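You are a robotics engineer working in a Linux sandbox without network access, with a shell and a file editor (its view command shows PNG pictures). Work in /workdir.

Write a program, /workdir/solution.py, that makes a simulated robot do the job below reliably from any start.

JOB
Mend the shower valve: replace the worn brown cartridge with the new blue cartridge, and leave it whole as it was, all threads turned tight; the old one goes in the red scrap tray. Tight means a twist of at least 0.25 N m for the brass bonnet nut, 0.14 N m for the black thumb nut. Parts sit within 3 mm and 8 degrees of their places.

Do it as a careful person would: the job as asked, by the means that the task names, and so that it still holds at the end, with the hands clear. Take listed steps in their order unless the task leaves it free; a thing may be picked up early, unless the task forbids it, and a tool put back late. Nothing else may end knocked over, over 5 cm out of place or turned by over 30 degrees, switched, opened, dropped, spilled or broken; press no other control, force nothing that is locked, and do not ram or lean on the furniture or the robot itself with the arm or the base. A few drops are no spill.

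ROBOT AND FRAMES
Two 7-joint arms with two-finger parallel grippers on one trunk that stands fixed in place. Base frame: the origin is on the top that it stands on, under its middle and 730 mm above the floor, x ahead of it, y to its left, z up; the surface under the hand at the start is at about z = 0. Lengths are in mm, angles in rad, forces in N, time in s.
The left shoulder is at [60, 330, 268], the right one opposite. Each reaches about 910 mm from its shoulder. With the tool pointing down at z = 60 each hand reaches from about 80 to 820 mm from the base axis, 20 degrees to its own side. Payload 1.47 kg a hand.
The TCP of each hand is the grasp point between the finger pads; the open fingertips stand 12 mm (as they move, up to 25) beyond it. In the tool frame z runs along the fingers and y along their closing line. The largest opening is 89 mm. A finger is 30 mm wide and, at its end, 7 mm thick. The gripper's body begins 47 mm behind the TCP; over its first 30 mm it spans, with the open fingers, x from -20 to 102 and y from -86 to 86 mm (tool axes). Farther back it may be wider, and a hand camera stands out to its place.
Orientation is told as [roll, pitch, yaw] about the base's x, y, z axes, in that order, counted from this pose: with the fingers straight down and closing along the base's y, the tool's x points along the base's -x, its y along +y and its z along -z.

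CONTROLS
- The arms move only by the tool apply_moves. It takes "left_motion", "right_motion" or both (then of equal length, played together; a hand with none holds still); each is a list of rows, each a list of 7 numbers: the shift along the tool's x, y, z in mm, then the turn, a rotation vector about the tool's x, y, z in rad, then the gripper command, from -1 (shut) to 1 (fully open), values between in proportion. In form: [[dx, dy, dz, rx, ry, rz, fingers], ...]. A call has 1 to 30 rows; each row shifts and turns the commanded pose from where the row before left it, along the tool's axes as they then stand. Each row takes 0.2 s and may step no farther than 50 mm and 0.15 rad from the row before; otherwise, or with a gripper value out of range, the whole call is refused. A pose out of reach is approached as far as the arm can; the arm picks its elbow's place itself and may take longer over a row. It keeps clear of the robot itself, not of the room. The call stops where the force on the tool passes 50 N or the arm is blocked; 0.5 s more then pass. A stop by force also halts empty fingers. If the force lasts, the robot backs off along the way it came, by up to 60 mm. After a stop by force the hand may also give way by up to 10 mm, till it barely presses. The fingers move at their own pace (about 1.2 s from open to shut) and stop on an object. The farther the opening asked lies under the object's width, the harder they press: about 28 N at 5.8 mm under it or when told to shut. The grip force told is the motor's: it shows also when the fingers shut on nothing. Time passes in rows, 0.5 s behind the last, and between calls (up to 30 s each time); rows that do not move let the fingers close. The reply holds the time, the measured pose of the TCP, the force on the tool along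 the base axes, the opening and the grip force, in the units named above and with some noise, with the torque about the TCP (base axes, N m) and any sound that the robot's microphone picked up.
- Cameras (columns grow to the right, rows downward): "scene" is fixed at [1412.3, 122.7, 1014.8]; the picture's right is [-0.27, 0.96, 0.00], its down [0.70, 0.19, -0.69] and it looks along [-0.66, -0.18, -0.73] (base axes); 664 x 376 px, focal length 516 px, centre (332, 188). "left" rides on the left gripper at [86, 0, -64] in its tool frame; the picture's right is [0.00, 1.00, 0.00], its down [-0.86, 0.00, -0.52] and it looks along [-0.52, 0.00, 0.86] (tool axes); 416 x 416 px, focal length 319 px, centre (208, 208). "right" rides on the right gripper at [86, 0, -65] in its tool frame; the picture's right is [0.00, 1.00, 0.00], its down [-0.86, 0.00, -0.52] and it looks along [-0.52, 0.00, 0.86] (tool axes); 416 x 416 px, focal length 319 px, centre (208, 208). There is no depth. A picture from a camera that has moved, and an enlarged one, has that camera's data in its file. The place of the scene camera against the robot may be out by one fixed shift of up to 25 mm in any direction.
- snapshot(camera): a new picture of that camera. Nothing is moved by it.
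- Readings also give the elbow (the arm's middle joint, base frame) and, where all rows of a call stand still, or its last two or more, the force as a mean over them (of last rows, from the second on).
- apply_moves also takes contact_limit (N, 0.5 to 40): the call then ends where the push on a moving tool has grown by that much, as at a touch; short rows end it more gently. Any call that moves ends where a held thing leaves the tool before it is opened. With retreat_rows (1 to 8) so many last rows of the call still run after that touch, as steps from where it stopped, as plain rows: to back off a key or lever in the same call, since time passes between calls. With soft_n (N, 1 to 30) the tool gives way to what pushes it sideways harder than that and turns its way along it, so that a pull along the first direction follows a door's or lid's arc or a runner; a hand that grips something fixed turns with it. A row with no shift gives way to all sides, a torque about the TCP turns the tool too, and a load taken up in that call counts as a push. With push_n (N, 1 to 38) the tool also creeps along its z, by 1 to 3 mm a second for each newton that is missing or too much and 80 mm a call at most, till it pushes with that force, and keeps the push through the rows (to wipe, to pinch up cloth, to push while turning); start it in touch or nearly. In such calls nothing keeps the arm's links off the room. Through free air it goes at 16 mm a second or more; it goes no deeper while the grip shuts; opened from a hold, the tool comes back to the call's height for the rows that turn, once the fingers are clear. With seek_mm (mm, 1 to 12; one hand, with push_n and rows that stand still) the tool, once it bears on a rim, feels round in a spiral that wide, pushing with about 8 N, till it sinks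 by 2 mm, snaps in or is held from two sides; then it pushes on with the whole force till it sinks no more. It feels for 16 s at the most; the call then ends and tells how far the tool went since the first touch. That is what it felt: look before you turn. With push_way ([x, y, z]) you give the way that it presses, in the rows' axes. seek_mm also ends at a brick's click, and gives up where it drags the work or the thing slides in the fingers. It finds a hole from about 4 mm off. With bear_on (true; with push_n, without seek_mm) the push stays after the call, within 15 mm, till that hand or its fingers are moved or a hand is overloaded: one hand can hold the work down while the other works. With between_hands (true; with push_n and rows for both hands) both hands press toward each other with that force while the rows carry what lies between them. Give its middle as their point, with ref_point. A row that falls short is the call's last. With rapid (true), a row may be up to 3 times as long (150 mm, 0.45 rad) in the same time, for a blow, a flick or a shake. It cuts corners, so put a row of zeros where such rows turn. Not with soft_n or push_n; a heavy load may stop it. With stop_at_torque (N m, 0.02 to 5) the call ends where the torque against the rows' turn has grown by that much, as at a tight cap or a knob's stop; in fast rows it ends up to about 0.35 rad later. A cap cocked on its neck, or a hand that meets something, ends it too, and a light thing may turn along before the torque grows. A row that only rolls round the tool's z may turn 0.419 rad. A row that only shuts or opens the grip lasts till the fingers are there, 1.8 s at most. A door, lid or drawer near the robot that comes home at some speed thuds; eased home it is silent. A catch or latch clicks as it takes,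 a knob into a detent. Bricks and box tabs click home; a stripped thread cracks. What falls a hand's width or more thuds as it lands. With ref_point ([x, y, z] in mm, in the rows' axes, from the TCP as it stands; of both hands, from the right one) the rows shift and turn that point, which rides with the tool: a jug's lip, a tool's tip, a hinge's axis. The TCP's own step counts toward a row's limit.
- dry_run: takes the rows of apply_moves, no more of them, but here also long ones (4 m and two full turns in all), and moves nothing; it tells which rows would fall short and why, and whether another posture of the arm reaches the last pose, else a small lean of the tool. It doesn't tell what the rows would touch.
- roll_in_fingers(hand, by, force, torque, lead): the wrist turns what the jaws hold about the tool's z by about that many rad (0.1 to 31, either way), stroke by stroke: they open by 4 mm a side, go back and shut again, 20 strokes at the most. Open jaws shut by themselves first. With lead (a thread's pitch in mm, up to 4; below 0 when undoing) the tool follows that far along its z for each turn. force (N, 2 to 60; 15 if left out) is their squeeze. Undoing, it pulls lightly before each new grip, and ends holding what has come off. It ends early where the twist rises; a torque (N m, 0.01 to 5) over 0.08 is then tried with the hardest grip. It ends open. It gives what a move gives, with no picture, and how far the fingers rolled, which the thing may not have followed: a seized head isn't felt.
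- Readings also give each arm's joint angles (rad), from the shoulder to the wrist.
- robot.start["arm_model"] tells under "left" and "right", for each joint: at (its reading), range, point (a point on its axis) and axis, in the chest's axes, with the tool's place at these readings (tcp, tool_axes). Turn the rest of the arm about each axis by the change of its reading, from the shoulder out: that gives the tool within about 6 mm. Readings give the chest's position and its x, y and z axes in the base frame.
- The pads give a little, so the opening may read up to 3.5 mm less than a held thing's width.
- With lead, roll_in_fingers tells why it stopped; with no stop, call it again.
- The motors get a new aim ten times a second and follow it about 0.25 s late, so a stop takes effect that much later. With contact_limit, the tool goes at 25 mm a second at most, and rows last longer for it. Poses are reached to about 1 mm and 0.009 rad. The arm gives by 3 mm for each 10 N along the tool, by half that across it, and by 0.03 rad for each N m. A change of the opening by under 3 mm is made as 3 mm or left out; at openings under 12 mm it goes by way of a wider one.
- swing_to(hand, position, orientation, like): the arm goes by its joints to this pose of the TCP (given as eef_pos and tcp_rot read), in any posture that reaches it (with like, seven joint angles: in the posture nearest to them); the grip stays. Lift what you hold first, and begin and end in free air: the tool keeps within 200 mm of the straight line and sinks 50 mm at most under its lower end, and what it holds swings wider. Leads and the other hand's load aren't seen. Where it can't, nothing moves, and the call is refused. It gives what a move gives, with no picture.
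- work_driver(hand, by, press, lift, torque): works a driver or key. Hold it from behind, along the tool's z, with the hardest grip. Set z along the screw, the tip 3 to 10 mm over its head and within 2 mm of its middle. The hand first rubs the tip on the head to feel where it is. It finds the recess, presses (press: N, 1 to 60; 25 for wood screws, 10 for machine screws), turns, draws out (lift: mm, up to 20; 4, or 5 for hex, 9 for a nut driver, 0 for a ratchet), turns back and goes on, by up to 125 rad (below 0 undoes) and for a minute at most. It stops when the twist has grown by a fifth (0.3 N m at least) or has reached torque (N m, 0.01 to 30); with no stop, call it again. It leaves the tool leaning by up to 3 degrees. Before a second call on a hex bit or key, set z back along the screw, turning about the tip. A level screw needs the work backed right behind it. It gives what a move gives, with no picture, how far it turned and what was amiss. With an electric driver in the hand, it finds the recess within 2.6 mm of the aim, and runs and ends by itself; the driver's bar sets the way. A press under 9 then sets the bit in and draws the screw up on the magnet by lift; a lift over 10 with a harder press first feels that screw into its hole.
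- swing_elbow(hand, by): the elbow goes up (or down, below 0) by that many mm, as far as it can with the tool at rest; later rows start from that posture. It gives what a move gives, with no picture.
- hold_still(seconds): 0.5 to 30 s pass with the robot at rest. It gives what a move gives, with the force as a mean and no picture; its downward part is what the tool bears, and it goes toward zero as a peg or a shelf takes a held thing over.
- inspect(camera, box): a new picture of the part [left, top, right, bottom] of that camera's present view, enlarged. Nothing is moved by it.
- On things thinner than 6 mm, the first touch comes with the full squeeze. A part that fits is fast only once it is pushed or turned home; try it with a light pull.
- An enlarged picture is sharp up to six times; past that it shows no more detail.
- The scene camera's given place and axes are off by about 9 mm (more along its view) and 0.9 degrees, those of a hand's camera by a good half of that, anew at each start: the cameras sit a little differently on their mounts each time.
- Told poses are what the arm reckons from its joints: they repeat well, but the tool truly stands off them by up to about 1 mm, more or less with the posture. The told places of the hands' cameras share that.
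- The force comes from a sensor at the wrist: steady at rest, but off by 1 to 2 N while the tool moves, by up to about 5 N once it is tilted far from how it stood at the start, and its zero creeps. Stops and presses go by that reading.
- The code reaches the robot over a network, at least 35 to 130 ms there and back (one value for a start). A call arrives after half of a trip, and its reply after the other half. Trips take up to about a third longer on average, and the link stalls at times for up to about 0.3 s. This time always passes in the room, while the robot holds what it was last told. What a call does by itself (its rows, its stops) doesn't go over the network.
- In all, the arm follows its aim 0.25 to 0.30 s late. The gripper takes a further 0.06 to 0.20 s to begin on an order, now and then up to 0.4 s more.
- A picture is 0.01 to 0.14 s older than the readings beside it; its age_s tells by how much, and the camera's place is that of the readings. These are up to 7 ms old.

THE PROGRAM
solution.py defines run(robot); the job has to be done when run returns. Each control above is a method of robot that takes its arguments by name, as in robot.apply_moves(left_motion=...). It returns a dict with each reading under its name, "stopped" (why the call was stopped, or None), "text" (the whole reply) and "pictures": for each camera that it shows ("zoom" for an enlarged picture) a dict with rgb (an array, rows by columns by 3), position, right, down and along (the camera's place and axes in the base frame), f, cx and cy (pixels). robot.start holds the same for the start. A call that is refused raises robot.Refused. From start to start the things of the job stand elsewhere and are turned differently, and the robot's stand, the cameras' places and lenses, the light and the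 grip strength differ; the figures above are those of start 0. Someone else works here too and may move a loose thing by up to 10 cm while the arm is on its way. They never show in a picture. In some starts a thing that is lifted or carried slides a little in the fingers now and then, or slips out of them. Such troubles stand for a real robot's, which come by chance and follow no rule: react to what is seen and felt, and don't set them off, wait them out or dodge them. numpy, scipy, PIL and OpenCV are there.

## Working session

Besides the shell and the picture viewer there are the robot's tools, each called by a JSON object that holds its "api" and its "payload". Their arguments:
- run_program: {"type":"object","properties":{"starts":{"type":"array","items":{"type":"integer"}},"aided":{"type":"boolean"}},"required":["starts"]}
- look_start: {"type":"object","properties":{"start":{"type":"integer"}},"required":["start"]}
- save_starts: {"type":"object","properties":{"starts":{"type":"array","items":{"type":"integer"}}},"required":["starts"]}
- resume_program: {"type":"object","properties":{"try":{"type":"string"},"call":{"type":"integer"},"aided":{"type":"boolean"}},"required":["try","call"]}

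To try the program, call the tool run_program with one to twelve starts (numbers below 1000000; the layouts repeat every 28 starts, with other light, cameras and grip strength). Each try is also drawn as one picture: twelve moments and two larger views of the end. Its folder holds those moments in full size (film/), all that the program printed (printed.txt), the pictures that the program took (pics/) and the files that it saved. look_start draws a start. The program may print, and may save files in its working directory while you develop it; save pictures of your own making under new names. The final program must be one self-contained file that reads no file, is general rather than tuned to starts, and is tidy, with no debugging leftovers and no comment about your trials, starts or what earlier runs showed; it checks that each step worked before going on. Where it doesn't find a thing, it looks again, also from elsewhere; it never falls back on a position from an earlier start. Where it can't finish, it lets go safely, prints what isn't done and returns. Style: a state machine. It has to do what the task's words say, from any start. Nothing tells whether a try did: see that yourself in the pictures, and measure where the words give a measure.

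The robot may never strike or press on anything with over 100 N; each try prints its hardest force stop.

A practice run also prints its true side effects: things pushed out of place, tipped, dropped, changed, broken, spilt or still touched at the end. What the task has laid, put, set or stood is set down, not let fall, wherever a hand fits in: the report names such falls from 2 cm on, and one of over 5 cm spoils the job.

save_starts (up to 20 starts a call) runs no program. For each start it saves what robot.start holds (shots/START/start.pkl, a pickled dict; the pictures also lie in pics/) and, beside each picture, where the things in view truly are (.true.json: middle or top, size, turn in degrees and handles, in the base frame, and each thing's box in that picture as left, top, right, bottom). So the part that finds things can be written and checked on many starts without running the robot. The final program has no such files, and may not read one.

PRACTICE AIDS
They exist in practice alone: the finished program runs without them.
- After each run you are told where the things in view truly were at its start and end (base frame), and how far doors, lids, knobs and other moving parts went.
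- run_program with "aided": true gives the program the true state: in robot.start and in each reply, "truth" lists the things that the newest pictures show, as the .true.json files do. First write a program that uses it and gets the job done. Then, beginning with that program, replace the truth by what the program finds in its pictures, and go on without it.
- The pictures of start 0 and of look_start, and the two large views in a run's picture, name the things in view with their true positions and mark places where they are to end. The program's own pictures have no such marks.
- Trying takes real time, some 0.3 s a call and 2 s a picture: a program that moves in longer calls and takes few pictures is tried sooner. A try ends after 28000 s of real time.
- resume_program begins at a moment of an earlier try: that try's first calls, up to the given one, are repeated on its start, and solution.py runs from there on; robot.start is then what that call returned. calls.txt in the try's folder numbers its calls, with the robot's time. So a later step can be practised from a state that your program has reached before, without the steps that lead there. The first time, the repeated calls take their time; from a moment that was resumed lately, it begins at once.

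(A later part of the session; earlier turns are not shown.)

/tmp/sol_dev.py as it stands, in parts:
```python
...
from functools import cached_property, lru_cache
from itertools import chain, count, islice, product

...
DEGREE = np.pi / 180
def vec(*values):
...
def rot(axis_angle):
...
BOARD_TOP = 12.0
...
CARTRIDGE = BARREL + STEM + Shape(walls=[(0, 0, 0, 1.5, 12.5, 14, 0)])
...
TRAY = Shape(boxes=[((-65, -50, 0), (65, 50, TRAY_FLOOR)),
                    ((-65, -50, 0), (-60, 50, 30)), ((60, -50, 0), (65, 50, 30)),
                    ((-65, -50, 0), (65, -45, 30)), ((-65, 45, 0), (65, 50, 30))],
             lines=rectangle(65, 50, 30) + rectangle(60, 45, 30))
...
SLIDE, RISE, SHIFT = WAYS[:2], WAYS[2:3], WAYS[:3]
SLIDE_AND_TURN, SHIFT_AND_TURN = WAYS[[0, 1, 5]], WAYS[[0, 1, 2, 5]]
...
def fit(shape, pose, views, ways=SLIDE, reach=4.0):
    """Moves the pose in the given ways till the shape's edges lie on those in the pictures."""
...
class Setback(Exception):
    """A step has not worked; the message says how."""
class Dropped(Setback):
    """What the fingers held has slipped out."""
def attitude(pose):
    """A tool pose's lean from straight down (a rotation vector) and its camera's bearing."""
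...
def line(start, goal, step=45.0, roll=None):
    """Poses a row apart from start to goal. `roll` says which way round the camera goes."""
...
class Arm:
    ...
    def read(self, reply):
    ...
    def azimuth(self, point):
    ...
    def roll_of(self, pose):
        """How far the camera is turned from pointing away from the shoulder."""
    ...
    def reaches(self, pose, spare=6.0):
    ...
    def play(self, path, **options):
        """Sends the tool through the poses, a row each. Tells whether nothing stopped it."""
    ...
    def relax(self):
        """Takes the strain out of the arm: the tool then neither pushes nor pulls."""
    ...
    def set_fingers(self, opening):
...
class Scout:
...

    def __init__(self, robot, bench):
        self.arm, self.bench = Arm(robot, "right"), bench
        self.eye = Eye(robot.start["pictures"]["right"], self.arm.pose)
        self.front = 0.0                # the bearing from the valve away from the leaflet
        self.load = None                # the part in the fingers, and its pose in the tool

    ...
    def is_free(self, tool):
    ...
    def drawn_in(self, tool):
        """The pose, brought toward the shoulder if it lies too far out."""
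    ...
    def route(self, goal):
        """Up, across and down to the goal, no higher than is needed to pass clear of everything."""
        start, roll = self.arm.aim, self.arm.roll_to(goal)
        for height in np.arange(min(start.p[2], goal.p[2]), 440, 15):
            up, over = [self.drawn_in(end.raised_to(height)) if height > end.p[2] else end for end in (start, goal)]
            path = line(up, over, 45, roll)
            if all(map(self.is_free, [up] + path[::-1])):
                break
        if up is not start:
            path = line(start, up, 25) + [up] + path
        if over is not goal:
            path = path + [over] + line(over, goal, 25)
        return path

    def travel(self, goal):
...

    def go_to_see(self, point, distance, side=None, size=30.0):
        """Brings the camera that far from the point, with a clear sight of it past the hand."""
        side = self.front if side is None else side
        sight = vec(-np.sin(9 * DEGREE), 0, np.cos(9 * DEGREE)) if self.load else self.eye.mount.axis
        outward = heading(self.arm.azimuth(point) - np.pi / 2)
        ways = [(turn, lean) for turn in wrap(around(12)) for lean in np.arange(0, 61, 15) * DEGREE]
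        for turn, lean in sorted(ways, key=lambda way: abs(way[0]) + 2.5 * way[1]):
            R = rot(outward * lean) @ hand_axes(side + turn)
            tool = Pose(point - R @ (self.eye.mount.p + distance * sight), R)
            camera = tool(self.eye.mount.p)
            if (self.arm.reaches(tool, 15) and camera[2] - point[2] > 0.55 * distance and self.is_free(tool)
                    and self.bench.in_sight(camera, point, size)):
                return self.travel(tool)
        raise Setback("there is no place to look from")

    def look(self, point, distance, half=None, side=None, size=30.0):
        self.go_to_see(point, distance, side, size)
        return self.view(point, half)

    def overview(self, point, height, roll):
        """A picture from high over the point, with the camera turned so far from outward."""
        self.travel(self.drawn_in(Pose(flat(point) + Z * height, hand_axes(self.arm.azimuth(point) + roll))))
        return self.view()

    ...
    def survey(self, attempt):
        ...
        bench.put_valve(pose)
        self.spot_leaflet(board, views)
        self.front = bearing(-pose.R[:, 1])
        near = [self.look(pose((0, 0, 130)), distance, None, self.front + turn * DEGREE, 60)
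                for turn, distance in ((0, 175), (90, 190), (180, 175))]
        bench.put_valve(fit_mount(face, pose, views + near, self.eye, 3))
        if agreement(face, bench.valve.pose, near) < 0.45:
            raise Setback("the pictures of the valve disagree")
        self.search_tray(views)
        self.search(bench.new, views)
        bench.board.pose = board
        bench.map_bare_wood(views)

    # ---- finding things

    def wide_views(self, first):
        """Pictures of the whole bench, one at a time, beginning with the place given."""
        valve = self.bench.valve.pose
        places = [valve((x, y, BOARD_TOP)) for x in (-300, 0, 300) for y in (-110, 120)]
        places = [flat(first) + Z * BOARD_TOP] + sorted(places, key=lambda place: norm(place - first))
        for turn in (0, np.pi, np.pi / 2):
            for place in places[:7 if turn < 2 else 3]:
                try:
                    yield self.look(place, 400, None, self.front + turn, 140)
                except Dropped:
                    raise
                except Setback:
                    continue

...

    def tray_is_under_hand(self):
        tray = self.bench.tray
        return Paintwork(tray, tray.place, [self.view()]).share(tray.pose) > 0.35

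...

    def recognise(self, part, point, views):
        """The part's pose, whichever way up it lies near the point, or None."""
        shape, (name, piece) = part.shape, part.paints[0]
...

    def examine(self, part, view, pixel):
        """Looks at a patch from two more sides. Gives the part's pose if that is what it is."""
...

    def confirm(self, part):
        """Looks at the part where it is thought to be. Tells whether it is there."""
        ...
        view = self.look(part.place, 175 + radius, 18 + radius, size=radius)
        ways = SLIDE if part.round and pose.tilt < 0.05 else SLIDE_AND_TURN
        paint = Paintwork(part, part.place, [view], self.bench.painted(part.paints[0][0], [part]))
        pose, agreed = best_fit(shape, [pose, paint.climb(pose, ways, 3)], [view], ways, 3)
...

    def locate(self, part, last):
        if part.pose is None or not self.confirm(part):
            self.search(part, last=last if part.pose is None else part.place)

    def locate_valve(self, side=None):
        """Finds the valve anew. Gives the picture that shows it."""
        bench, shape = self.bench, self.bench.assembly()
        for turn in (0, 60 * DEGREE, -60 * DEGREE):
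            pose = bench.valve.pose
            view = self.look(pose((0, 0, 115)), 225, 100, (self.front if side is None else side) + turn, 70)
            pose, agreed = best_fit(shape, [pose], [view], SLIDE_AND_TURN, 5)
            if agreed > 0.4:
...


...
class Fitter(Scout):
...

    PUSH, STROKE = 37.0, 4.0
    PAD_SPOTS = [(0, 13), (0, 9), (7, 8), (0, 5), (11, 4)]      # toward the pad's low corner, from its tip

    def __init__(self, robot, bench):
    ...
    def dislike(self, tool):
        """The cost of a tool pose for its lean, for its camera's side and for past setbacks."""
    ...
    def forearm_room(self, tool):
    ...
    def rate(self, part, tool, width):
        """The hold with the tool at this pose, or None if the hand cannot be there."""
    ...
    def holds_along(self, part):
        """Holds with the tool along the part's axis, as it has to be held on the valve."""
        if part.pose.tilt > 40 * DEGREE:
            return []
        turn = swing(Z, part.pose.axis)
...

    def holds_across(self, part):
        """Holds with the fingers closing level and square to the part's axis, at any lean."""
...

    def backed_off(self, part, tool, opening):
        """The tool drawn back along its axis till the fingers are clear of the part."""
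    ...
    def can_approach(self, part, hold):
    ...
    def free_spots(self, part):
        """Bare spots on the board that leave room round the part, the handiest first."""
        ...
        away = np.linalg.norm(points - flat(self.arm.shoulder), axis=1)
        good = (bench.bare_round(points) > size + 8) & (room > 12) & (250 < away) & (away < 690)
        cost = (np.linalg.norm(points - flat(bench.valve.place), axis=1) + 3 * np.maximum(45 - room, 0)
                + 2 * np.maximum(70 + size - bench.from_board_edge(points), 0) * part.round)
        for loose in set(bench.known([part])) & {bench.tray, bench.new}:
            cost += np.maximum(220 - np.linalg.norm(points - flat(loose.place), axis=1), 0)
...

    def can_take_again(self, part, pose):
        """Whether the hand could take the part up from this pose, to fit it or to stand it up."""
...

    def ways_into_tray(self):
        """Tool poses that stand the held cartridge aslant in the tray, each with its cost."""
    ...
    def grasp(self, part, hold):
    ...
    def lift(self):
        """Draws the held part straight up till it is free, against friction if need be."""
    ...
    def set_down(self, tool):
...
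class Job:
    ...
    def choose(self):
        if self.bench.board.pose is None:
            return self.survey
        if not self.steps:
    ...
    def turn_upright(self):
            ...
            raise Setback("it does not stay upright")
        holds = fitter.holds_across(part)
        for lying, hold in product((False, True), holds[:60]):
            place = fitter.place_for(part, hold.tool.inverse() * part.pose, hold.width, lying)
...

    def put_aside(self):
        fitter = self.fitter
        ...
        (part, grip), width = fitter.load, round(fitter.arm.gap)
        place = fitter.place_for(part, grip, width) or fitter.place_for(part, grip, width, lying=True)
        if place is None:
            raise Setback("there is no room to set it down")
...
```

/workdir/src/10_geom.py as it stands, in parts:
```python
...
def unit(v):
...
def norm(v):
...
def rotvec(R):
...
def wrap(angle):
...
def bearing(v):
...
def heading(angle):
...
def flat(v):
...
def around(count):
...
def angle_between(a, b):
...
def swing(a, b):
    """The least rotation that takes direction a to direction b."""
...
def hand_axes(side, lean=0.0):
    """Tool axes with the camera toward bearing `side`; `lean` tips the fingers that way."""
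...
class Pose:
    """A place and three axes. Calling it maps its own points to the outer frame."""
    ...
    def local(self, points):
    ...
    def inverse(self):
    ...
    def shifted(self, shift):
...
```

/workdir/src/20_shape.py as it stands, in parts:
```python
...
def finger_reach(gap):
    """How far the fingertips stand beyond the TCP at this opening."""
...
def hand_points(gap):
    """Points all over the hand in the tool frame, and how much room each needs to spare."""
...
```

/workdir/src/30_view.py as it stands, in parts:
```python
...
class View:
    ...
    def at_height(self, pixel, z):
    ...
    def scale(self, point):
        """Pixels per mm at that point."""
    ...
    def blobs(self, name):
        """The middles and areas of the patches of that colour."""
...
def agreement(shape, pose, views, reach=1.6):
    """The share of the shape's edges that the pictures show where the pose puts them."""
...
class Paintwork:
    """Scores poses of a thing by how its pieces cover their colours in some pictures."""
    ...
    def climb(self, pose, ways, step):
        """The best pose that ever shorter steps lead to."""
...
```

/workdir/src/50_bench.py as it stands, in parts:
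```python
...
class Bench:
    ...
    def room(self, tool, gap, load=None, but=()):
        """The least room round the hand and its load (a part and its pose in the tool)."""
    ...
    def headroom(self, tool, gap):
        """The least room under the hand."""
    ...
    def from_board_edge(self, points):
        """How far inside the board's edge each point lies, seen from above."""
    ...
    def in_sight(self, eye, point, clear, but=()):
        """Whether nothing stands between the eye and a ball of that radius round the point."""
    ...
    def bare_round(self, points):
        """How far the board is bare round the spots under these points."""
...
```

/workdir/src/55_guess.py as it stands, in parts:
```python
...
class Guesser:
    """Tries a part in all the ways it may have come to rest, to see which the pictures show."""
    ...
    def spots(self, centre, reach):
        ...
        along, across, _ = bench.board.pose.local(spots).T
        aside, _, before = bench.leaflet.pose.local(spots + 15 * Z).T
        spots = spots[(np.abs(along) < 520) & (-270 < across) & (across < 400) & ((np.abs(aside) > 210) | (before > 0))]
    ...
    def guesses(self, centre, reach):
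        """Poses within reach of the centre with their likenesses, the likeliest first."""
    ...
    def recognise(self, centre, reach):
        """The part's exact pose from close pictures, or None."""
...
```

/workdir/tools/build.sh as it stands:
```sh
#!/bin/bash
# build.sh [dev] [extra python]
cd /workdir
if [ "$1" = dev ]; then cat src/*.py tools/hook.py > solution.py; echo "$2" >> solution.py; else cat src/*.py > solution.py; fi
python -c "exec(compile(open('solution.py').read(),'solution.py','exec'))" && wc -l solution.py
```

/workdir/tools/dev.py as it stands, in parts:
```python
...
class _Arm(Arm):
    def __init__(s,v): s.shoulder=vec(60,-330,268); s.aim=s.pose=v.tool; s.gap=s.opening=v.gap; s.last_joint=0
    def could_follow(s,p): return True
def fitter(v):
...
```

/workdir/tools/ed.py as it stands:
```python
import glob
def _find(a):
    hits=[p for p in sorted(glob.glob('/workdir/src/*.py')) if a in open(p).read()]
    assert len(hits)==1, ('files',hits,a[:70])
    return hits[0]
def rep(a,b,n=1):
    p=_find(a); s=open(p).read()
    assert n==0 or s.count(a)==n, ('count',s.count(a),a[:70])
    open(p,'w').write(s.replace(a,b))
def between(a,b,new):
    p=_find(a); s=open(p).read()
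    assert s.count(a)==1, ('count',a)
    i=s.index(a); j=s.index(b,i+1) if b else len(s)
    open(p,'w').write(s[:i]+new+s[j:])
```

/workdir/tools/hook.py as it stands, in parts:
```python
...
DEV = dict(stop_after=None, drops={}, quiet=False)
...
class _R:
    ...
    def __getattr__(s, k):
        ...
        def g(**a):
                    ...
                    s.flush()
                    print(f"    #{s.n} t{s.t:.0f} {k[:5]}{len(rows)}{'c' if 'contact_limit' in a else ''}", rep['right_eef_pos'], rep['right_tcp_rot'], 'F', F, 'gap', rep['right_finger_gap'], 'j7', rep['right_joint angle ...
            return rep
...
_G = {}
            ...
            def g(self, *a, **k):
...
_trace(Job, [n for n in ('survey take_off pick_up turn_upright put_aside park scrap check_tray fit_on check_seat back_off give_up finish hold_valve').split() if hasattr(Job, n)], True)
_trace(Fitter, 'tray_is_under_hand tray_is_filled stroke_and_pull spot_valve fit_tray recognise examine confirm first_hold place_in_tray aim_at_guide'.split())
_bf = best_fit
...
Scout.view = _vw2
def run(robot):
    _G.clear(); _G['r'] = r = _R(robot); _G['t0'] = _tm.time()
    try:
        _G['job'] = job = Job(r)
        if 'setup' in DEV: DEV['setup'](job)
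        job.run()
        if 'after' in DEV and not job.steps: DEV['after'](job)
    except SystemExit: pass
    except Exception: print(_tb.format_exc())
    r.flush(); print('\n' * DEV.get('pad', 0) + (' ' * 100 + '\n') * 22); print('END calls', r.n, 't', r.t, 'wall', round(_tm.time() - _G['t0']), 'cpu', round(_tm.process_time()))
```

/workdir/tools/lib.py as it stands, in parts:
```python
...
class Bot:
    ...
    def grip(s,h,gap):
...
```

```bash
cd /workdir && cat > /tmp/e.py <<'E'
exec(open('/workdir/tools/ed.py').read())
between('''    def wide_views(self, first):''','''    def tray_is_under_hand(self):''','''    def surroundings(self, first, views=None):
        """Places with four pictures from high over each, beginning with the place given."""
        if views:
            yield first, views
        for centre in [first] + [self.bench.valve.pose((x, -50, 0)) for x in (0, 280, -280)]:
            yield centre, [self.overview(centre, 340, roll * DEGREE) for roll in (135, 45, -45, -135)]

    def fit_tray(self, point, views):
        tray = self.bench.tray
        paint = Paintwork(tray, point, views)
        starts = [Pose(flat(point) + Z * BOARD_TOP, rot(Z * yaw)) for yaw in around(8)[:4]]
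        pose = max((paint.climb(start, SLIDE_AND_TURN, 8) for start in starts), key=paint.score)
        pose = fit(TRAY, pose, views, SLIDE_AND_TURN, 4)
        if paint.share(pose) < 0.2 or agreement(TRAY, pose, views) < 0.3:
            return False
        tray.pose = pose
        return True

    def search_tray(self, last, views=None):
        for _, views in self.surroundings(last, views):
            patches = [(view.at_height(pixel, 30), area, view) for view in views for pixel, area in view.blobs("red")]
            sizes = [(area / view.scale(point) ** 2, point) for point, area, view in patches
                     if norm(point - self.bench.valve.place) < 600]
            for size, point in sorted(sizes, key=lambda item: -item[0])[:4]:
                if size > 2000 and self.fit_tray(point, views):
                    return
        raise Setback("the tray is not to be seen")

    def locate_tray(self):
        """Finds the tray anew. Gives the picture that shows it."""
        tray = self.bench.tray
        for _ in range(2):
            view = self.look(tray.place, 360, 130, size=90)
            if self.fit_tray(tray.place, [view]):
                return view
            self.search_tray(tray.place)
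        raise Setback("the tray is not to be made out")

''')
between('''    def recognise(self, part, point, views):''','''    def confirm(self, part):''','''    def examine(self, part, point, reach):
        """Looks closely at a place from three sides. Gives the part's pose if it is there."""
        radius, views = part.shape.radius, []
        first = np.sign(self.arm.roll_of(self.arm.aim)) or 1
        for roll in (first * 110 * DEGREE, 0, -first * 110 * DEGREE):
            tool = self.viewpoint(point, 175 + radius, self.arm.azimuth(point) + roll, radius)
            if tool is not None:
                self.travel(tool)
                views.append(self.view(point, radius + reach + 5))
        return Guesser(self.bench, part, views).recognise(point, reach) if len(views) > 1 else None

    def search(self, part, last, views=None):
        part.pose, ruled_out = None, []
        for centre, views in self.surroundings(last, views):
            places = Guesser(self.bench, part, views).places(centre, 390)
            for place in [p for p in places if sum(norm(p - other) < 15 for other in ruled_out) < 2][:3]:
                part.pose = self.examine(part, place, 10 + part.shape.radius / 4)
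                if part.pose is not None:
                    return
                ruled_out.append(place)
        raise Setback("it is not to be seen")

''')
between('''    def locate(self, part, last):''','''    def locate_valve(self''','''    def locate(self, part, last):
        """Finds the part: where it was left, next to that, or anywhere on the bench."""
        if part.pose is not None:
            last = part.place
            if part.pose.tilt < 0.02 and self.confirm(part):
                return
            part.pose = self.examine(part, last, 22)
        if part.pose is None:
            self.search(part, last)

''')
rep('''        ways = SLIDE if part.round and pose.tilt < 0.05 else SLIDE_AND_TURN
''','''        ways = SLIDE if part.round else SLIDE_AND_TURN
''')
between('''    def go_to_see(self, point''','''    def look(self, point''','''    def viewpoint(self, point, distance, side, size):
        """A tool pose with the camera that far from the point and a clear sight of it, or None."""
        sight = vec(-np.sin(9 * DEGREE), 0, np.cos(9 * DEGREE)) if self.load else self.eye.mount.axis
        outward = heading(self.arm.azimuth(point) - np.pi / 2)
        ways = [(turn, lean) for turn in wrap(around(12)) for lean in np.arange(0, 61, 15) * DEGREE]
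        for turn, lean in sorted(ways, key=lambda way: abs(way[0]) + 2.5 * way[1]):
            R = rot(outward * lean) @ hand_axes(side + turn)
            tool = Pose(point - R @ (self.eye.mount.p + distance * sight), R)
            camera = tool(self.eye.mount.p)
            if (self.arm.reaches(tool, 15) and camera[2] - point[2] > 0.55 * distance and self.is_free(tool)
                    and self.bench.in_sight(camera, point, size)):
                return tool
        return None

    def go_to_see(self, point, distance, side=None, size=30.0):
        tool = self.viewpoint(point, distance, self.front if side is None else side, size)
        if tool is None:
            raise Setback("there is no place to look from")
        self.travel(tool)

''')
rep('''        self.travel(self.drawn_in(Pose(flat(point) + Z * height, hand_axes(self.arm.azimuth(point) + roll))))
''','''        azimuth, shoulder = self.arm.azimuth(point), flat(self.arm.shoulder)
        place = shoulder + heading(azimuth) * np.clip(norm(flat(point) - shoulder), 360, 650)
        self.travel(self.drawn_in(Pose(place + Z * height, hand_axes(azimuth + roll))))
''')
rep('''        self.search_tray(views)
        self.search(bench.new, views)
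        bench.board.pose = board
''','''        bench.board.pose = board
        self.search_tray(pose.p, views)
        self.search(bench.new, pose.p, views)
''')
rep('''        if self.bench.board.pose is None:
            return self.survey''','''        if self.bench.bare is None:
            return self.survey''')
rep('''            path = line(up, over, 45, roll)''','''            path = line(up, over, 25 if self.load else 45, roll)''')
rep('''from itertools import chain, count, islice, product''','''from itertools import count, islice, product''')

# ---- regrasping
between('''    PUSH, STROKE = 37.0, 4.0''','''    def __init__(self, robot, bench):
        super().__init__(robot, bench)
        self.failed''','''    PUSH, STROKE = 37.0, 4.0

''')
between('''    def holds_across(self, part):''','''    def backed_off(self''','''    def pinches(self, part):
        """Tool poses that pinch the part by a waist or by its end faces, with widths and costs."""
        axis = part.pose.axis
        sides = self.front + around(12) if abs(axis[2]) > 0.6 else bearing(axis) + around(4)
        for side, lean in product(sides, np.arange(-60, 61, 10) * DEGREE + 5 * DEGREE):
            R = hand_axes(side, lean)
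            along = R[:, 1] @ axis
            if abs(along) < 0.8:
                R, waists = swing(R[:, 1], R[:, 1] - along * axis) @ R, part.waists
            else:
                R, waists = swing(R[:, 1], along * axis) @ R, [(part.height / 2, round(part.height))]
            for (height, width), aside, depth in product(waists, (0, -6, 6, -11, 11), (13, 8, 4)):
                tool = Pose(part.pose((0, 0, height)) - R @ (aside, 0, finger_reach(width) - depth), R)
                if 10 <= width < 70 and self.arm.reaches(tool) and self.bench.headroom(tool, width) > 1:
                    yield tool, width, self.dislike(tool) + abs(aside) / 25 + 3 / depth

''')
between('''    def can_take_again(self, part, pose):''','''    def ways_into_tray(self):''','''    def stances(self, part, grip, width):
        """Ways to rest a part so held on its foot, else on its side, else on its head, the best first.

        Each is a cost, that tilt at rest, and the tool's pose with the part over the origin.
        """
        level, stances = hand_axes(0), []
        axis = level @ grip.axis
        hinge, tilt = unit(np.cross(axis, Z)), angle_between(axis, Z)
        points, spare = map(np.concatenate, zip(hand_points(width), hand_points(width + 15)))
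        for rest, slack in ((0, part.steady), (np.pi / 2, 8 * DEGREE), (np.pi, part.steady)):
            for share in (0, 0.5, 1) if abs(tilt - rest) > slack else (0,):
                tool = Pose((0, 0, 0), rot(hinge * (tilt - rest - np.sign(tilt - rest) * share * slack)) @ level)
                held = tool * grip
                bottom = held(part.shape.corners)[:, 2].min()
                fall = max(0.0, bottom + 1 - (tool(points)[:, 2] - spare).min())
                if tool.axis[2] < -0.45 and fall < 15 * part.steady:
                    cost = 3 * rest + 0.5 * share + 0.2 * fall + norm(attitude(tool)[0])
                    stances.append((cost, rest, tool.shifted(Z * (fall - bottom) - flat(held(part.shape.middle)))))
        return sorted(stances, key=lambda stance: stance[0])

    def can_take_again(self, part, pose, rest):
        """Whether the hand could take the part up from this pose, to fit it or to turn it farther."""
        if rest == 0:
            tools = [Pose(pose.p + Z * part.grip, hand_axes(self.arm.azimuth(pose.p)))]
        else:
            turns = [hand_axes(bearing(way * pose.axis), lean * DEGREE) for way, lean in ((1, -35), (-1, 55))]
            tools = [Pose(pose((0, 0, part.waists[0][0])) - 20 * R[:, 2], R) for R in turns]
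        return any(self.arm.reaches(tool) and self.arm.reaches(tool.shifted(100 * Z))
                   and (rest == 0 or self.has_room(part, tool, part.width, 15)) for tool in tools)

    def has_room(self, part, tool, width, margin, grip=None):
        load = None if grip is None else (part, grip)
        return (all(self.bench.room(tool.shifted(rise * Z), width + 15, load, [part]) > margin for rise in (0, 40, 80))
                and self.forearm_room(tool) > 5)

    def place_for(self, part, grip, width):
        """The tool pose that sets the part down on the board, upright if that can be, or None."""
        arm, spots = self.arm, self.free_spots(part)[:200]
        for _, rest, stance in self.stances(part, grip, width)[:4]:
            turned = [Pose((0, 0, 0), rot(Z * side)) * stance for side in self.front + around(12)]
            options = [(self.dislike(tool) + 0.02 * rank, tool.shifted(spot))
                       for tool in turned for rank, spot in enumerate(spots)]
            tools = [tool for _, tool in sorted(options, key=lambda option: option[0])]
            fitting = (tool for margin, tool in product((20, 8), tools)
                       if self.bench.bare_round((tool * grip)(part.shape.corners)).min() > margin / 2
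                       and arm.reaches(tool) and arm.reaches(tool.shifted(80 * Z))
                       and all(norm(tool.p - other.p) > 40 for other in self.failed)
                       and self.has_room(part, tool, width, margin, grip)
                       and self.can_take_again(part, tool * grip, rest))
            for tool in islice(fitting, 6):
                if tool.axis[2] < -0.95 or arm.could_follow(self.route(tool.shifted(60 * Z)) + [tool]):
                    return tool
        return None

    def plan_turn(self, part):
        """A hold on the part and a place for it that leave it nearer to upright, or None."""
        plans = []
        for tool, width, cost in self.pinches(part):
            stances = self.stances(part, tool.inverse() * part.pose, width)
            plans += [(cost + stance[0], tool, width) for stance in stances[:1]]
        tried = []
        for _, tool, width in sorted(plans, key=lambda plan: plan[0]):
            if len(tried) < 12 and all(norm(rotvec(tool.R.T @ other.R)) > 0.1 for other in tried):
                hold = self.rate(part, tool, width)
                if hold is not None:
                    tried.append(tool)
                    place = self.can_approach(part, hold) and self.place_for(part, tool.inverse() * part.pose, width)
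                    if place:
                        return hold, place
        return None

''')
rep('''        good = (bench.bare_round(points) > size + 8) & (room > 12) & (250 < away) & (away < 690)
        cost = (np.linalg.norm(points - flat(bench.valve.place), axis=1) + 3 * np.maximum(45 - room, 0)
                + 2 * np.maximum(70 + size - bench.from_board_edge(points), 0) * part.round)
''','''        good = (bench.bare_round(points) > size + 8) & (room > 12) & (290 < away) & (away < 690)
        forward = np.maximum(-bench.board.pose.local(points)[:, 1], 0)      # toward the table's edge
        cost = (np.linalg.norm(points - flat(bench.valve.place), axis=1) + 3 * np.maximum(45 - room, 0)
                + (0.8 * forward + 2 * np.maximum(50 + size - bench.from_board_edge(points), 0)) * part.round)
''')
between('''        holds = fitter.holds_across(part)
''','''    def put_aside(self):''','''        plan = fitter.plan_turn(part)
        if plan is None:
            raise Setback("the hand cannot get at it")
        hold, place = plan
        fitter.grasp(part, hold)
        fitter.lift()
        fitter.set_down(place)
        return self.pick_up

''')
rep('''        place = fitter.place_for(part, grip, width) or fitter.place_for(part, grip, width, lying=True)
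''','''        place = fitter.place_for(part, grip, width)
''')
rep('''        if part.pose.tilt > 40 * DEGREE:
            return []''','''        if part.pose.tilt > (40 if part.round else 60) * DEGREE:
            return []''')
E
python /tmp/e.py && tools/build.sh && cd tools && cat > /tmp/a.py <<'E'
exec(open('dev.py').read())
def truth(v,key): return [(t['centre'],t['tilt']) for t in v.truth if key in t['name']]
cases=[('025_start6',(14,15,19),'knob','knob',(677,-188,29)),('025_start7',(13,14,15),'knob','knob',(562,-193,35)),('025_start2',(33,34,35),'bonnet','bonnet',(443,-253,28)),
('025_start13',(17,18,19),'bonnet','bonnet',(593,-109,36)),('025_start15',(14,15,16),'nut','thumb',(547,-269,19)),('025_start15',(20,21,22),'nut1','thumb',(566,-64,134)),('025_start15',(57,58,59),'old','brown',(523,-105,142))]
for run,idx,nm,key,c in cases:
    v0=load(run,idx[0]); vs=[v0]+[load(run,i,v0.eye) for i in idx[1:]]; b=v0.bench
    part={'nut':b.nuts[0],'nut1':b.nuts[1]}.get(nm) or getattr(b,nm)
    t=time.time(); g=Guesser(b,part,vs); t1=time.time()
    gs=g.guesses(vec(*c)+(4,-3,0),20); t2=time.time()
    print(run,nm,truth(vs[-1],key))
    for s,p in gs[:3]: print('   ',round(s,2),p(part.shape.middle),round(p.tilt/DEGREE))
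    p=g.recognise(vec(*c)+(4,-3,0),20); print('  ->',p and (p(part.shape.middle),round(p.tilt/DEGREE,1)),'t',round(t1-t,1),round(t2-t1,1),round(time.time()-t2,1))
E
python /tmp/a.py
```

```text
1943 solution.py
025_start6 knob [([677.0, -188.0, 29.0], 0)]
    0.87 [ 678.7  -189.76   28.5 ] 0
    0.86 [ 678.7  -189.76   28.5 ] 180
    0.86 [ 675.16 -189.76   32.88] 20
  -> (array([ 676.81, -187.66,   28.57]), 0.0) t 0.3 0.7 3.1
025_start7 knob [([562.0, -193.0, 35.0], 135)]
    0.92 [ 563.7  -191.22   34.8 ] 45
    0.92 [ 563.7  -194.76   32.82] 20
    0.92 [ 563.7  -191.22   35.36] 135
  -> (array([ 562.25, -191.43,   35.33]), 134.9) t 0.1 0.7 3.0
025_start2 bonnet [([443.0, -253.0, 28.0], 180)]
    0.82 [ 443.1  -251.85   26.6 ] 180
    0.76 [ 443.1  -255.87   26.6 ] 0
    0.75 [ 447.13 -251.85   33.37] 160
  -> (array([ 443.07, -253.26,   28.07]), 180.0) t 0.1 0.5 2.7
025_start13 bonnet [([593.0, -109.0, 36.0], 90)]
    0.72 [ 593.1  -107.85   36.56] 90
    0.7 [ 593.1  -111.87   36.75] 90
    0.69 [ 593.1  -107.85   36.68] 90
  -> (array([ 593.6 , -109.25,   36.38]), 90.0) t 0.1 0.5 3.2
025_start15 nut [([547.0, -269.0, 19.0], 0), ([566.0, -64.0, 128.0], 0)]
    0.87 [ 547.37 -269.49   21.21] 20
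    0.86 [ 547.37 -269.49   18.9 ] 0
    0.86 [ 549.42 -269.49   21.21] 20
  -> (array([ 547.77, -268.74,   19.47]), 0.0) t 0.1 0.9 2.1
025_start15 nut1 [([393.0, -229.0, 19.0], 0), ([566.0, -64.0, 134.0], 0)]
    0.7 [562.28 -62.44 128.91] 20
    0.7 [565.77 -63.47 132.  ] 0
    0.69 [564.33 -62.44 128.91] 20
  -> (array([565.63, -63.4 , 133.8 ]), 0.0) t 0.1 1.0 3.1
025_start15 old [([523.0, -105.0, 142.0], 0)]
    0.67 [535.07 -92.92  95.2 ] 160
    0.62 [535.07 -92.92  95.16] 160
    0.6 [535.07 -99.93 120.7 ] 160
  -> (array([ 523.87, -105.33,  142.49]), 0.0) t 0.1 0.5 3.6
```

```bash
cd /workdir/tools && cat > /tmp/a.py <<'E'
exec(open('dev.py').read())
import os,re
seen=set()
for d in sorted(glob.glob('/workdir/runs/02[235]_start*'))[::-1]:
    run=os.path.basename(d); no=run.split('start')[1]
    if no in seen: continue
    txt=open(d+'/printed.txt').read()
    m=re.search(r'mount[^\n]*\n',txt)
    idx=[int(x) for x in re.findall(r'spot_valve v(\d+)',txt)]
    if not idx: continue
    i0=idx[-1]; n=len(glob.glob(d+'/v*.pkl'))
    late=None
    for k in range(i0+8,n):
        v=load(run,k)
        if v.bench.board.pose is not None: late=v; break
    if late is None: continue
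    seen.add(no)
    b=late.bench; vs=[load(run,i,late.eye) for i in range(i0,i0+5)]
    tr=[t for v in vs for t in (v.truth or []) if 'blue' in t['name']]
    b.new.pose=None
    t=time.time(); g=Guesser(b,b.new,vs); gs=g.guesses(b.valve.pose.p,390)
    pl=g.places(b.valve.pose.p,390)
    print(run,tr and (tr[0]['centre'],tr[0]['tilt']),'|',round(gs[0][0],2),gs[0][1](CARTRIDGE.middle),round(gs[0][1].tilt/DEGREE),len(pl),'spots',len(g.spots(b.valve.pose.p,390)),'t',round((time.time()-t)/2,1))
E
python /tmp/a.py
```

```text
025_start9 ([650.0, 70.0, 60.0], 0) | 0.58 [652.7   72.46  59.4 ] 0 3 spots 132 t 1.2
025_start7 ([593.0, 118.0, 60.0], 0) | 0.51 [596.37 122.57  59.4 ] 0 2 spots 130 t 1.1
025_start6 ([650.0, 97.0, 60.0], 0) | 0.52 [645.97  93.77  59.4 ] 0 4 spots 144 t 1.1
025_start2 ([462.0, -19.0, 60.0], 0) | 0.61 [462.86 -19.13  59.4 ] 0 2 spots 93 t 1.6
025_start17 ([571.0, 33.0, 60.0], 0) | 0.52 [568.82  30.12  59.4 ] 0 2 spots 129 t 1.6
025_start15 ([561.0, 97.0, 60.0], 0) | 0.58 [561.37  93.46  59.4 ] 0 3 spots 135 t 1.1
025_start14 ([523.0, 33.0, 60.0], 0) | 0.5 [526.16  36.96  59.4 ] 0 2 spots 126 t 1.6
025_start13 ([561.0, 228.0, 41.0], 48) | 0.43 [568.55 198.98  48.91] 20 4 spots 144 t 1.2
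025_start12 ([583.0, 45.0, 60.0], 0) | 0.59 [582.39  44.61  59.4 ] 0 3 spots 110 t 1.6
025_start11 ([566.0, 63.0, 60.0], 0) | 0.58 [568.57  64.85  59.4 ] 0 3 spots 132 t 1.1
025_start10 ([622.0, 161.0, 33.0], 63) | 0.53 [625.17 163.48  28.47] 68 3 spots 155 t 1.2
025_start1 ([605.0, 111.0, 60.0], 0) | 0.52 [602.75 108.1   59.4 ] 0 2 spots 123 t 1.1
023_start5 ([592.0, 84.0, 60.0], 0) | 0.56 [589.54  86.09  59.4 ] 0 3 spots 138 t 1.2
023_start4 ([462.0, 204.0, 60.0], 0) | 0.53 [462.25 206.69  59.4 ] 0 2 spots 110 t 1.1
023_start3 ([519.0, 232.0, 60.0], 0) | 0.47 [518.7  234.73  59.4 ] 0 2 spots 115 t 1.1
023_start26 ([459.0, 55.0, 40.0], 50) | 0.5 [456.03  58.07  42.13] 45 2 spots 114 t 1.6
023_start24 ([517.0, -28.0, 60.0], 0) | 0.53 [520.4 -26.5  59.4] 0 2 spots 96 t 1.0
023_start23 ([473.0, -19.0, 60.0], 0) | 0.59 [470.26 -19.31  59.4 ] 0 2 spots 92 t 1.6
023_start20 ([660.0, 82.0, 60.0], 0) | 0.57 [659.83  79.13  59.4 ] 0 2 spots 133 t 1.1
023_start19 ([369.0, 164.0, 60.0], 0) | 0.48 [369.48 165.57  59.4 ] 0 2 spots 93 t 1.6
023_start18 ([615.0, 116.0, 60.0], 0) | 0.49 [618.   113.81  59.4 ] 0 3 spots 132 t 1.7
023_start16 ([500.0, 101.0, 60.0], 0) | 0.57 [497.85 100.36  59.4 ] 0 3 spots 128 t 1.2
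```

```bash
cd /workdir && cat > /tmp/e.py <<'E'
exec(open('/workdir/tools/ed.py').read())
rep('''bench.leaflet.pose.local(spots + 15 * Z).T''','''bench.leaflet.pose.local(spots + self.part.shape.radius * Z).T''')
rep('''self.examine(part, place, 10 + part.shape.radius / 4)''','''self.examine(part, place, 10 + part.shape.radius / 2)''')
rep('''self.examine(part, last, 22)''','''self.examine(part, last, 15 + part.shape.radius / 2)''')
p='/workdir/tools/hook.py'; s=open(p).read()
s=s.replace("""'j7', rep['right_joint angles'][6], *ex)""","""'J', *[f'{x:.1f}' for x in rep['right_joint angles']], 'E', _elb(rep), *ex)""")
s=s.replace("_G = {}\n","""_G = {}
def _elb(rep):
    e = vec(*rep['right_elbow']) - (60, -330, 268); R = Rotation.from_euler('xyz', rep['right_tcp_rot']).as_matrix() @ DOWN
    w = vec(*rep['right_eef_pos']) - 247 * R[:, 2] - (60, -330, 268); n = unit(np.cross(Z, w))
    return f'{e @ n:.0f}/{e[2]:.0f}'
""")
s=s.replace("spot_valve fit_tray recognise examine confirm first_hold","spot_valve fit_tray examine confirm first_hold plan_turn place_for")
s=s.replace("def run(robot):\n    _G.clear()","""_pl = Guesser.places
def _pl2(self, centre, reach):
    t = _tm.process_time(); r = _pl(self, centre, reach); print('  places', *[np.round(p) for p in r[:5]], len(r), f'cpu{_tm.process_time()-t:.1f}'); return r
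Guesser.places = _pl2
_rif = Arm.roll_in_fingers
def _rif2(self, **how):
    if not DEV.get('fast') or how['by'] > 0: return _rif(self, **how)
    left = -how['by']; done = 0; self.held_width = None; wide = self.gap + (8 if self.opening == 0 else 0)
    def turn(a, dz):
        n = int(np.ceil(abs(a) / 0.4)); return [Pose(self.aim.p + Z * dz * k / n, rot(Z * a * k / n) @ self.aim.R) for k in range(1, n + 1)]
    while left > 0.3:
        a = min(5.4, left); self.set_fingers(wide); self.play(turn(self.last_joint - 2.7 + 1e-3, 0)); self.set_fingers(0); self.relax()
        self.play(turn(a, -how['lead'] * a / 2 / np.pi)); self.relax(); left -= a; done += a
    self.set_fingers(wide); return done
Arm.roll_in_fingers = _rif2
def _gym(job, name):
    r = _G['r']; f = job.fitter; plan = DEV['gym'].get(r.no)
    if not plan or not f.load or job.part is not _G['gympart']: return
    if 'rng' not in _G: _G['rng'] = np.random.default_rng(DEV.get('seed', 0) * 100 + r.no); _G['left'] = plan[1]
    else: print(f'GYM recovered t{r.t:.0f} setbacks {job.setbacks} turns {job.turns}')
    if _G['left'] == 0: raise SystemExit
    _G['left'] -= 1; rng = _G['rng']; job.setbacks = job.turns = 0; f.failed.clear(); part, grip = f.load; valve = job.bench.valve.pose
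    for _ in range(200):
        kind = rng.choice(list(plan[2]) if len(plan) > 2 else ['e', 'b', 'c', 'l'])
        top = (158 if job.bench.old.seated or job.bench.new.seated else 140) + 3
        lean = 0
        if kind == 'c': foot = valve((part.seat[0] + rng.normal() * 10, rng.normal() * 10, top))
        elif kind == 'e': foot = valve((-rng.uniform(60, 130), rng.uniform(-30, 60), top))
        elif kind == 'b': foot = valve((-rng.uniform(130, 260), rng.uniform(-60, 70), rng.uniform(60, 170)))
        else: foot = valve((-rng.uniform(150, 280), rng.uniform(-90, 40), rng.uniform(50, 90))); lean = rng.uniform(0.7, 1.05)
        R = hand_axes(rng.uniform(-3.1, 3.1) if lean else f.front, lean); tool = Pose(foot - R @ grip.p, R)
        if f.arm.reaches(tool) and norm(flat(tool((0, 0, -247)) - f.arm.shoulder)) > 300 and job.bench.room(tool, 70, f.load) > 2 and job.bench.headroom(tool, 70) > 5 and f.arm.could_follow(f.route(tool)): break
    f.travel(tool); print(f'GYM drop {part.name} kind {kind} at', np.round(foot), f'lean {lean:.2f} t{r.t:.0f}')
    f.arm.set_fingers(f.arm.gap + 14); f.arm.play([f.arm.aim] * 3)
    raise Dropped('gym')
for _n in ('park', 'scrap', 'fit_on'):
    def _mk(f, n):
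        @_ft.wraps(f)
        def g(self):
            if 'gym' in DEV: _gym(self, n)
            return f(self)
        return g
    setattr(Job, _n, _mk(getattr(Job, _n), _n))
def run(robot):
    _G.clear()""")
s=s.replace("""        if 'setup' in DEV: DEV['setup'](job)
""","""        if 'setup' in DEV: DEV['setup'](job)
        if 'gym' in DEV and r.no in DEV['gym']:
            k = DEV['gym'][r.no][0]; _G['gympart'] = job.steps[k][0]
            if k == 6: job.steps = [(job.bench.new, job.park)]
""")
open(p,'w').write(s)
E
python /tmp/e.py && tools/build.sh dev "DEV.update(fast=True, tmax=800, gym={0:(0,9),6:(0,9),4:(0,9),1:(1,9),7:(1,9),13:(1,9),11:(6,9),2:(3,6),16:(3,6),12:(4,6),3:(4,6),22:(5,6)})"
```

```text
2112 solution.py
```

{"api": "run_program", "payload": {"starts": [0,6,4,1,7,13,11,2,16,12,3,22], "aided": true}}

```text
start 0: the program ran to its end; ended at 270 s after 135 calls; force stops 0; side effects: none; picture: runs/027_start0/film.png
truly, at the start (base frame, mm): new blue cartridge middle [602.0, 57.0, 60.0], turned 79.0 degrees; white shower knob middle [523.0, -106.0, 155.0], turned 45.0 degrees; nickel cover plate middle [523.0, -106.0, 127.0], turned 45.0 degrees; black thumb nut middle [481.0, -148.0, 128.0], turned 45.0 degrees; black thumb nut middle [566.0, -64.0, 128.0], turned 45.0 degrees; red scrap tray top [813.0, 28.0, 16.0], turned 45.0 degrees; leaflet middle [350.0, 67.0, 133.0], turned 46.0 degrees; shower valve middle [523.0, -106.0, 74.0], turned 45.0 degrees; shower valve board middle [559.0, -141.0, 12.0], turned 45.0 degrees
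truly, at the end (base frame, mm): new blue cartridge middle [602.0, 57.0, 60.0], turned 79.0 degrees; white shower knob middle [455.0, 18.0, 26.0], turned -46.0 degrees; nickel cover plate middle [523.0, -106.0, 127.0], turned 45.0 degrees; black thumb nut middle [481.0, -149.0, 128.0], turned 45.0 degrees; black thumb nut middle [566.0, -64.0, 128.0], turned 45.0 degrees; worn brown cartridge middle [523.0, -106.0, 107.0], turned 45.0 degrees; red scrap tray top [813.0, 28.0, 16.0], turned 45.0 degrees; leaflet middle [350.0, 68.0, 133.0], turned 46.0 degrees; shower valve middle [523.0, -106.0, 74.0], turned 45.0 degrees; shower valve board middle [559.0, -141.0, 12.0], turned 45.0 degrees
, cover plate
Not done: fit on, black thumb nut
Not done: fit on, black thumb nut
Not done: fit on, knob
    #135 t270 apply8 [457.5, -0.6, 330.7] [-0.003, -0.007, 1.942] F [0.1, 0.1, -0.4] gap 88.8 J 1.7 0.3 -1.1 1.6 0.2 1.4 1.7 E 54/278
                                                                                                    
                                                                                                    
                                                                                                    
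                                                                                                    
                                                                                                    
                                                                                                    
                                                                                                    
                                                                                                    
                                                                                                    
                                                                                                    
                                                                                                    
                                                                                                    
                                                                                                    
                                                                                                    
                                                                                                    
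                                                                                                    
                                                                                                    
                                                                                                    
                                                                                                    
                                                                                                    
                                                                                                    
                                                                                                    

END calls 135 t 270.2 wall 475 cpu 93

start 6: the program ran to its end; ended at 825 s after 341 calls; force stops 0; side effects: none; picture: runs/027_start6/film.png
truly, at the start (base frame, mm): new blue cartridge middle [650.0, 97.0, 60.0], turned 46.0 degrees; white shower knob middle [594.0, -106.0, 155.0], turned 45.0 degrees; nickel cover plate middle [594.0, -106.0, 127.0], turned 45.0 degrees; black thumb nut middle [552.0, -148.0, 128.0], turned 45.0 degrees; black thumb nut middle [636.0, -64.0, 128.0], turned 45.0 degrees; red scrap tray top [884.0, 28.0, 16.0], turned 45.0 degrees; leaflet middle [400.0, 93.0, 133.0], turned 47.0 degrees; shower valve middle [594.0, -106.0, 74.0], turned 45.0 degrees
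truly, at the end (base frame, mm): new blue cartridge middle [650.0, 97.0, 60.0], turned 46.0 degrees; white shower knob middle [628.0, -115.0, 143.0], turned 76.0 degrees; brass bonnet nut middle [594.0, -106.0, 101.0], turned 45.0 degrees; nickel cover plate middle [594.0, -106.0, 127.0], turned 45.0 degrees; black thumb nut middle [552.0, -149.0, 128.0], turned 45.0 degrees; black thumb nut middle [636.0, -64.0, 128.0], turned 45.0 degrees; worn brown cartridge middle [594.0, -106.0, 107.0], turned 45.0 degrees; red scrap tray top [884.0, 28.0, 16.0], turned 45.0 degrees; shower valve middle [594.0, -106.0, 74.0], turned 45.0 degrees; shower valve board middle [629.0, -141.0, 12.0], turned 45.0 degrees; leaflet middle [400.0, 93.0, 133.0], turned 47.0 degrees; red scrap tray middle [884.0, 28.0, 27.0], turned 45.0 degrees; light bulb middle [-14.0, 622.0, 202.0], turned 135.0 degrees
scraptra [884, 28, 27] 0; lightbul [-14, 622, 202] 0
  examine knob [ 629.11 -113.25  144.77] 22.39 -> P[ 612.06 -111.5   140.24] tilt80.9@-10 yaw85.0 cpu4.0
  first_hold knob -> None cpu0.0
== turn_upright [knob] call 341 t825 wall1456
                                                                                                    
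                                                                                                    
                                                                                                    
                                                                                                    
                                                                                                    
                                                                                                    
                                                                                                    
                                                                                                    
                                                                                                    
                                                                                                    
                                                                                                    
                                                                                                    
                                                                                                    
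                                                                                                    
                                                                                                    
                                                                                                    
                                                                                                    
                                                                                                    
                                                                                                    
                                                                                                    
                                                                                                    
                                                                                                    

END calls 341 t 824.8 wall 1456 cpu 273

start 4: the program ran to its end; ended at 967 s after 367 calls; force stops 0; side effects: none; picture: runs/027_start4/film.png
truly, at the start (base frame, mm): new blue cartridge middle [462.0, 204.0, 60.0], turned -68.0 degrees; white shower knob middle [382.0, 35.0, 155.0], turned 45.0 degrees; nickel cover plate middle [382.0, 35.0, 127.0], turned 45.0 degrees; black thumb nut middle [424.0, 78.0, 128.0], turned 45.0 degrees; red scrap tray top [672.0, 170.0, 16.0], turned 45.0 degrees; leaflet middle [245.0, 177.0, 162.0], turned 73.0 degrees; red scrap tray middle [672.0, 170.0, 27.0], turned 45.0 degrees; shower valve middle [382.0, 35.0, 74.0], turned 45.0 degrees
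truly, at the end (base frame, mm): new blue cartridge middle [462.0, 204.0, 60.0], turned -68.0 degrees; white shower knob middle [376.0, 78.0, 72.0], turned -6.0 degrees; brass bonnet nut middle [382.0, 35.0, 101.0], turned 45.0 degrees; nickel cover plate middle [382.0, 35.0, 127.0], turned 45.0 degrees; black thumb nut middle [340.0, -7.0, 128.0], turned 45.0 degrees; black thumb nut middle [424.0, 78.0, 128.0], turned 45.0 degrees; worn brown cartridge middle [382.0, 35.0, 107.0], turned 45.0 degrees; red scrap tray top [672.0, 170.0, 16.0], turned 45.0 degrees; leaflet middle [244.0, 177.0, 162.0], turned 73.0 degrees; shower valve middle [382.0, 35.0, 74.0], turned 45.0 degrees; shower valve board middle [417.0, 0.0, 12.0], turned 45.0 degrees; red scrap tray middle [672.0, 170.0, 27.0], turned 45.0 degrees
car [382, 35, 107] 0; scraptra [672, 170, 16] ; showeval [382, 35, 74] 0; scraptra [672, 170, 27] 0
  examine knob [382.71  65.61 146.07] 22.39 -> None cpu4.6
pick_up, knob: it is not to be seen
== back_off [knob] call 367 t967 wall1737
                                                                                                    
                                                                                                    
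                                                                                                    
                                                                                                    
                                                                                                    
                                                                                                    
                                                                                                    
                                                                                                    
                                                                                                    
                                                                                                    
                                                                                                    
                                                                                                    
                                                                                                    
                                                                                                    
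                                                                                                    
                                                                                                    
                                                                                                    
                                                                                                    
                                                                                                    
                                                                                                    
                                                                                                    
                                                                                                    

END calls 367 t 967.1 wall 1737 cpu 473

start 1: the program ran to its end; ended at 819 s after 396 calls; force stops 0; side effects: none; picture: runs/027_start1/film.png
truly, at the start (base frame, mm): new blue cartridge middle [605.0, 111.0, 60.0], turned 90.0 degrees; white shower knob middle [523.0, -106.0, 155.0], turned 45.0 degrees; nickel cover plate middle [523.0, -106.0, 127.0], turned 45.0 degrees; black thumb nut middle [481.0, -148.0, 128.0], turned 45.0 degrees; black thumb nut middle [566.0, -64.0, 128.0], turned 45.0 degrees; red scrap tray top [813.0, 28.0, 16.0], turned 45.0 degrees; leaflet middle [326.0, 86.0, 133.0], turned 44.0 degrees; shower valve middle [523.0, -106.0, 74.0], turned 45.0 degrees; shower valve board middle [559.0, -141.0, 12.0], turned 45.0 degrees
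truly, at the end (base frame, mm): new blue cartridge middle [605.0, 111.0, 60.0], turned 91.0 degrees; white shower knob middle [356.0, -205.0, 29.0], turned 64.0 degrees; nickel cover plate middle [523.0, -106.0, 127.0], turned 45.0 degrees; black thumb nut middle [383.0, -248.0, 19.0], turned -146.0 degrees; black thumb nut middle [566.0, -64.0, 128.0], turned 45.0 degrees; worn brown cartridge middle [523.0, -106.0, 107.0], turned 45.0 degrees; red scrap tray top [813.0, 28.0, 16.0], turned 45.0 degrees; shower valve middle [523.0, -106.0, 74.0], turned 45.0 degrees; shower valve board middle [559.0, -141.0, 12.0], turned 45.0 degrees; leaflet middle [326.0, 86.0, 133.0], turned 44.0 degrees
 1.1 1.3 0.2 E 260/146
    #396 t819 apply3 [382.0, -246.9, 97.2] [0.002, 0.002, 2.361] F [-0.1, 0.0, 0.0] gap 38.8 J 2.0 1.1 -1.8 2.6 1.1 1.3 0.2 E 260/146
park, black thumb nut: gym
== back_off [black thumb nut] call 396 t819 wall1421
                                                                                                    
                                                                                                    
                                                                                                    
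                                                                                                    
                                                                                                    
                                                                                                    
                                                                                                    
                                                                                                    
                                                                                                    
                                                                                                    
                                                                                                    
                                                                                                    
                                                                                                    
                                                                                                    
                                                                                                    
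                                                                                                    
                                                                                                    
                                                                                                    
                                                                                                    
                                                                                                    
                                                                                                    
                                                                                                    

END calls 396 t 818.6 wall 1421 cpu 134

start 7: the program ran to its end; ended at 433 s after 265 calls; force stops 0; side effects: none; picture: runs/027_start7/film.png
truly, at the start (base frame, mm): new blue cartridge middle [593.0, 118.0, 60.0], turned 57.0 degrees; white shower knob middle [523.0, -106.0, 155.0], turned 45.0 degrees; nickel cover plate middle [523.0, -106.0, 127.0], turned 45.0 degrees; black thumb nut middle [481.0, -148.0, 128.0], turned 45.0 degrees; black thumb nut middle [566.0, -64.0, 128.0], turned 45.0 degrees; red scrap tray top [813.0, 28.0, 16.0], turned 45.0 degrees; leaflet middle [340.0, 77.0, 133.0], turned 45.0 degrees; shower valve middle [523.0, -106.0, 74.0], turned 45.0 degrees; shower valve board middle [559.0, -141.0, 12.0], turned 45.0 degrees
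truly, at the end (base frame, mm): new blue cartridge middle [593.0, 118.0, 60.0], turned 57.0 degrees; white shower knob middle [382.0, -243.0, 29.0], turned 40.0 degrees; brass bonnet nut middle [530.0, -98.0, 101.0], turned 46.0 degrees; nickel cover plate middle [530.0, -98.0, 127.0], turned 46.0 degrees; black thumb nut middle [397.0, -218.0, 24.0], turned -24.0 degrees; black thumb nut middle [572.0, -54.0, 128.0], turned 47.0 degrees; worn brown cartridge middle [530.0, -98.0, 107.0], turned 46.0 degrees; red scrap tray top [813.0, 28.0, 16.0], turned 45.0 degrees; shower valve middle [530.0, -98.0, 74.0], turned 46.0 degrees; shower valve board middle [559.0, -141.0, 12.0], turned 45.0 degrees; leaflet middle [340.0, 77.0, 133.0], turned 45.0 degrees
cover plate
Not done: fit on, black thumb nut
Not done: fit on, black thumb nut
Not done: fit on, knob
    #265 t433 apply8 [487.9, -140.5, 330.6] [0.004, 0.002, -1.829] F [0.1, 0.1, 0.6] gap 32.8 J 2.0 0.4 -1.8 1.8 0.4 1.5 -1.2 E 104/274
                                                                                                    
                                                                                                    
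                                                                                                    
                                                                                                    
                                                                                                    
                                                                                                    
                                                                                                    
                                                                                                    
                                                                                                    
                                                                                                    
                                                                                                    
                                                                                                    
                                                                                                    
                                                                                                    
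                                                                                                    
                                                                                                    
                                                                                                    
                                                                                                    
                                                                                                    
                                                                                                    
                                                                                                    
                                                                                                    

END calls 265 t 432.9 wall 785 cpu 45

start 13: the program ran to its end; ended at 445 s after 214 calls; force stops 0; side effects: none; picture: runs/027_start13/film.png
truly, at the start (base frame, mm): new blue cartridge middle [561.0, 228.0, 41.0], turned -30.0 degrees; white shower knob middle [523.0, -35.0, 155.0], turned 45.0 degrees; nickel cover plate middle [523.0, -35.0, 127.0], turned 45.0 degrees; black thumb nut middle [481.0, -78.0, 128.0], turned 45.0 degrees; black thumb nut middle [566.0, 7.0, 128.0], turned 45.0 degrees; red scrap tray top [813.0, 99.0, 16.0], turned 45.0 degrees; leaflet middle [345.0, 149.0, 133.0], turned 45.0 degrees; shower valve middle [523.0, -35.0, 74.0], turned 45.0 degrees
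truly, at the end (base frame, mm): new blue cartridge middle [561.0, 228.0, 41.0], turned -30.0 degrees; white shower knob middle [383.0, -170.0, 29.0], turned 45.0 degrees; nickel cover plate middle [523.0, -35.0, 127.0], turned 45.0 degrees; black thumb nut middle [447.0, -120.0, 19.0], turned -119.0 degrees; black thumb nut middle [566.0, 7.0, 128.0], turned 45.0 degrees; worn brown cartridge middle [523.0, -35.0, 107.0], turned 45.0 degrees; red scrap tray top [813.0, 99.0, 16.0], turned 45.0 degrees; shower valve middle [523.0, -35.0, 74.0], turned 45.0 degrees; shower valve board middle [559.0, -71.0, 12.0], turned 45.0 degrees; leaflet middle [345.0, 149.0, 133.0], turned 45.0 degrees
late
Not done: fit on, black thumb nut
Not done: fit on, black thumb nut
Not done: fit on, knob
    #214 t445 apply10 [401.7, -127.5, 331.0] [0.517, 0.089, -1.227] F [-0.2, -0.2, -0.1] gap 88.8 J 1.5 -0.9 -0.7 2.5 -0.8 1.1 -0.7 E -186/211
                                                                                                    
                                                                                                    
                                                                                                    
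                                                                                                    
                                                                                                    
                                                                                                    
                                                                                                    
                                                                                                    
                                                                                                    
                                                                                                    
                                                                                                    
                                                                                                    
                                                                                                    
                                                                                                    
                                                                                                    
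                                                                                                    
                                                                                                    
                                                                                                    
                                                                                                    
                                                                                                    
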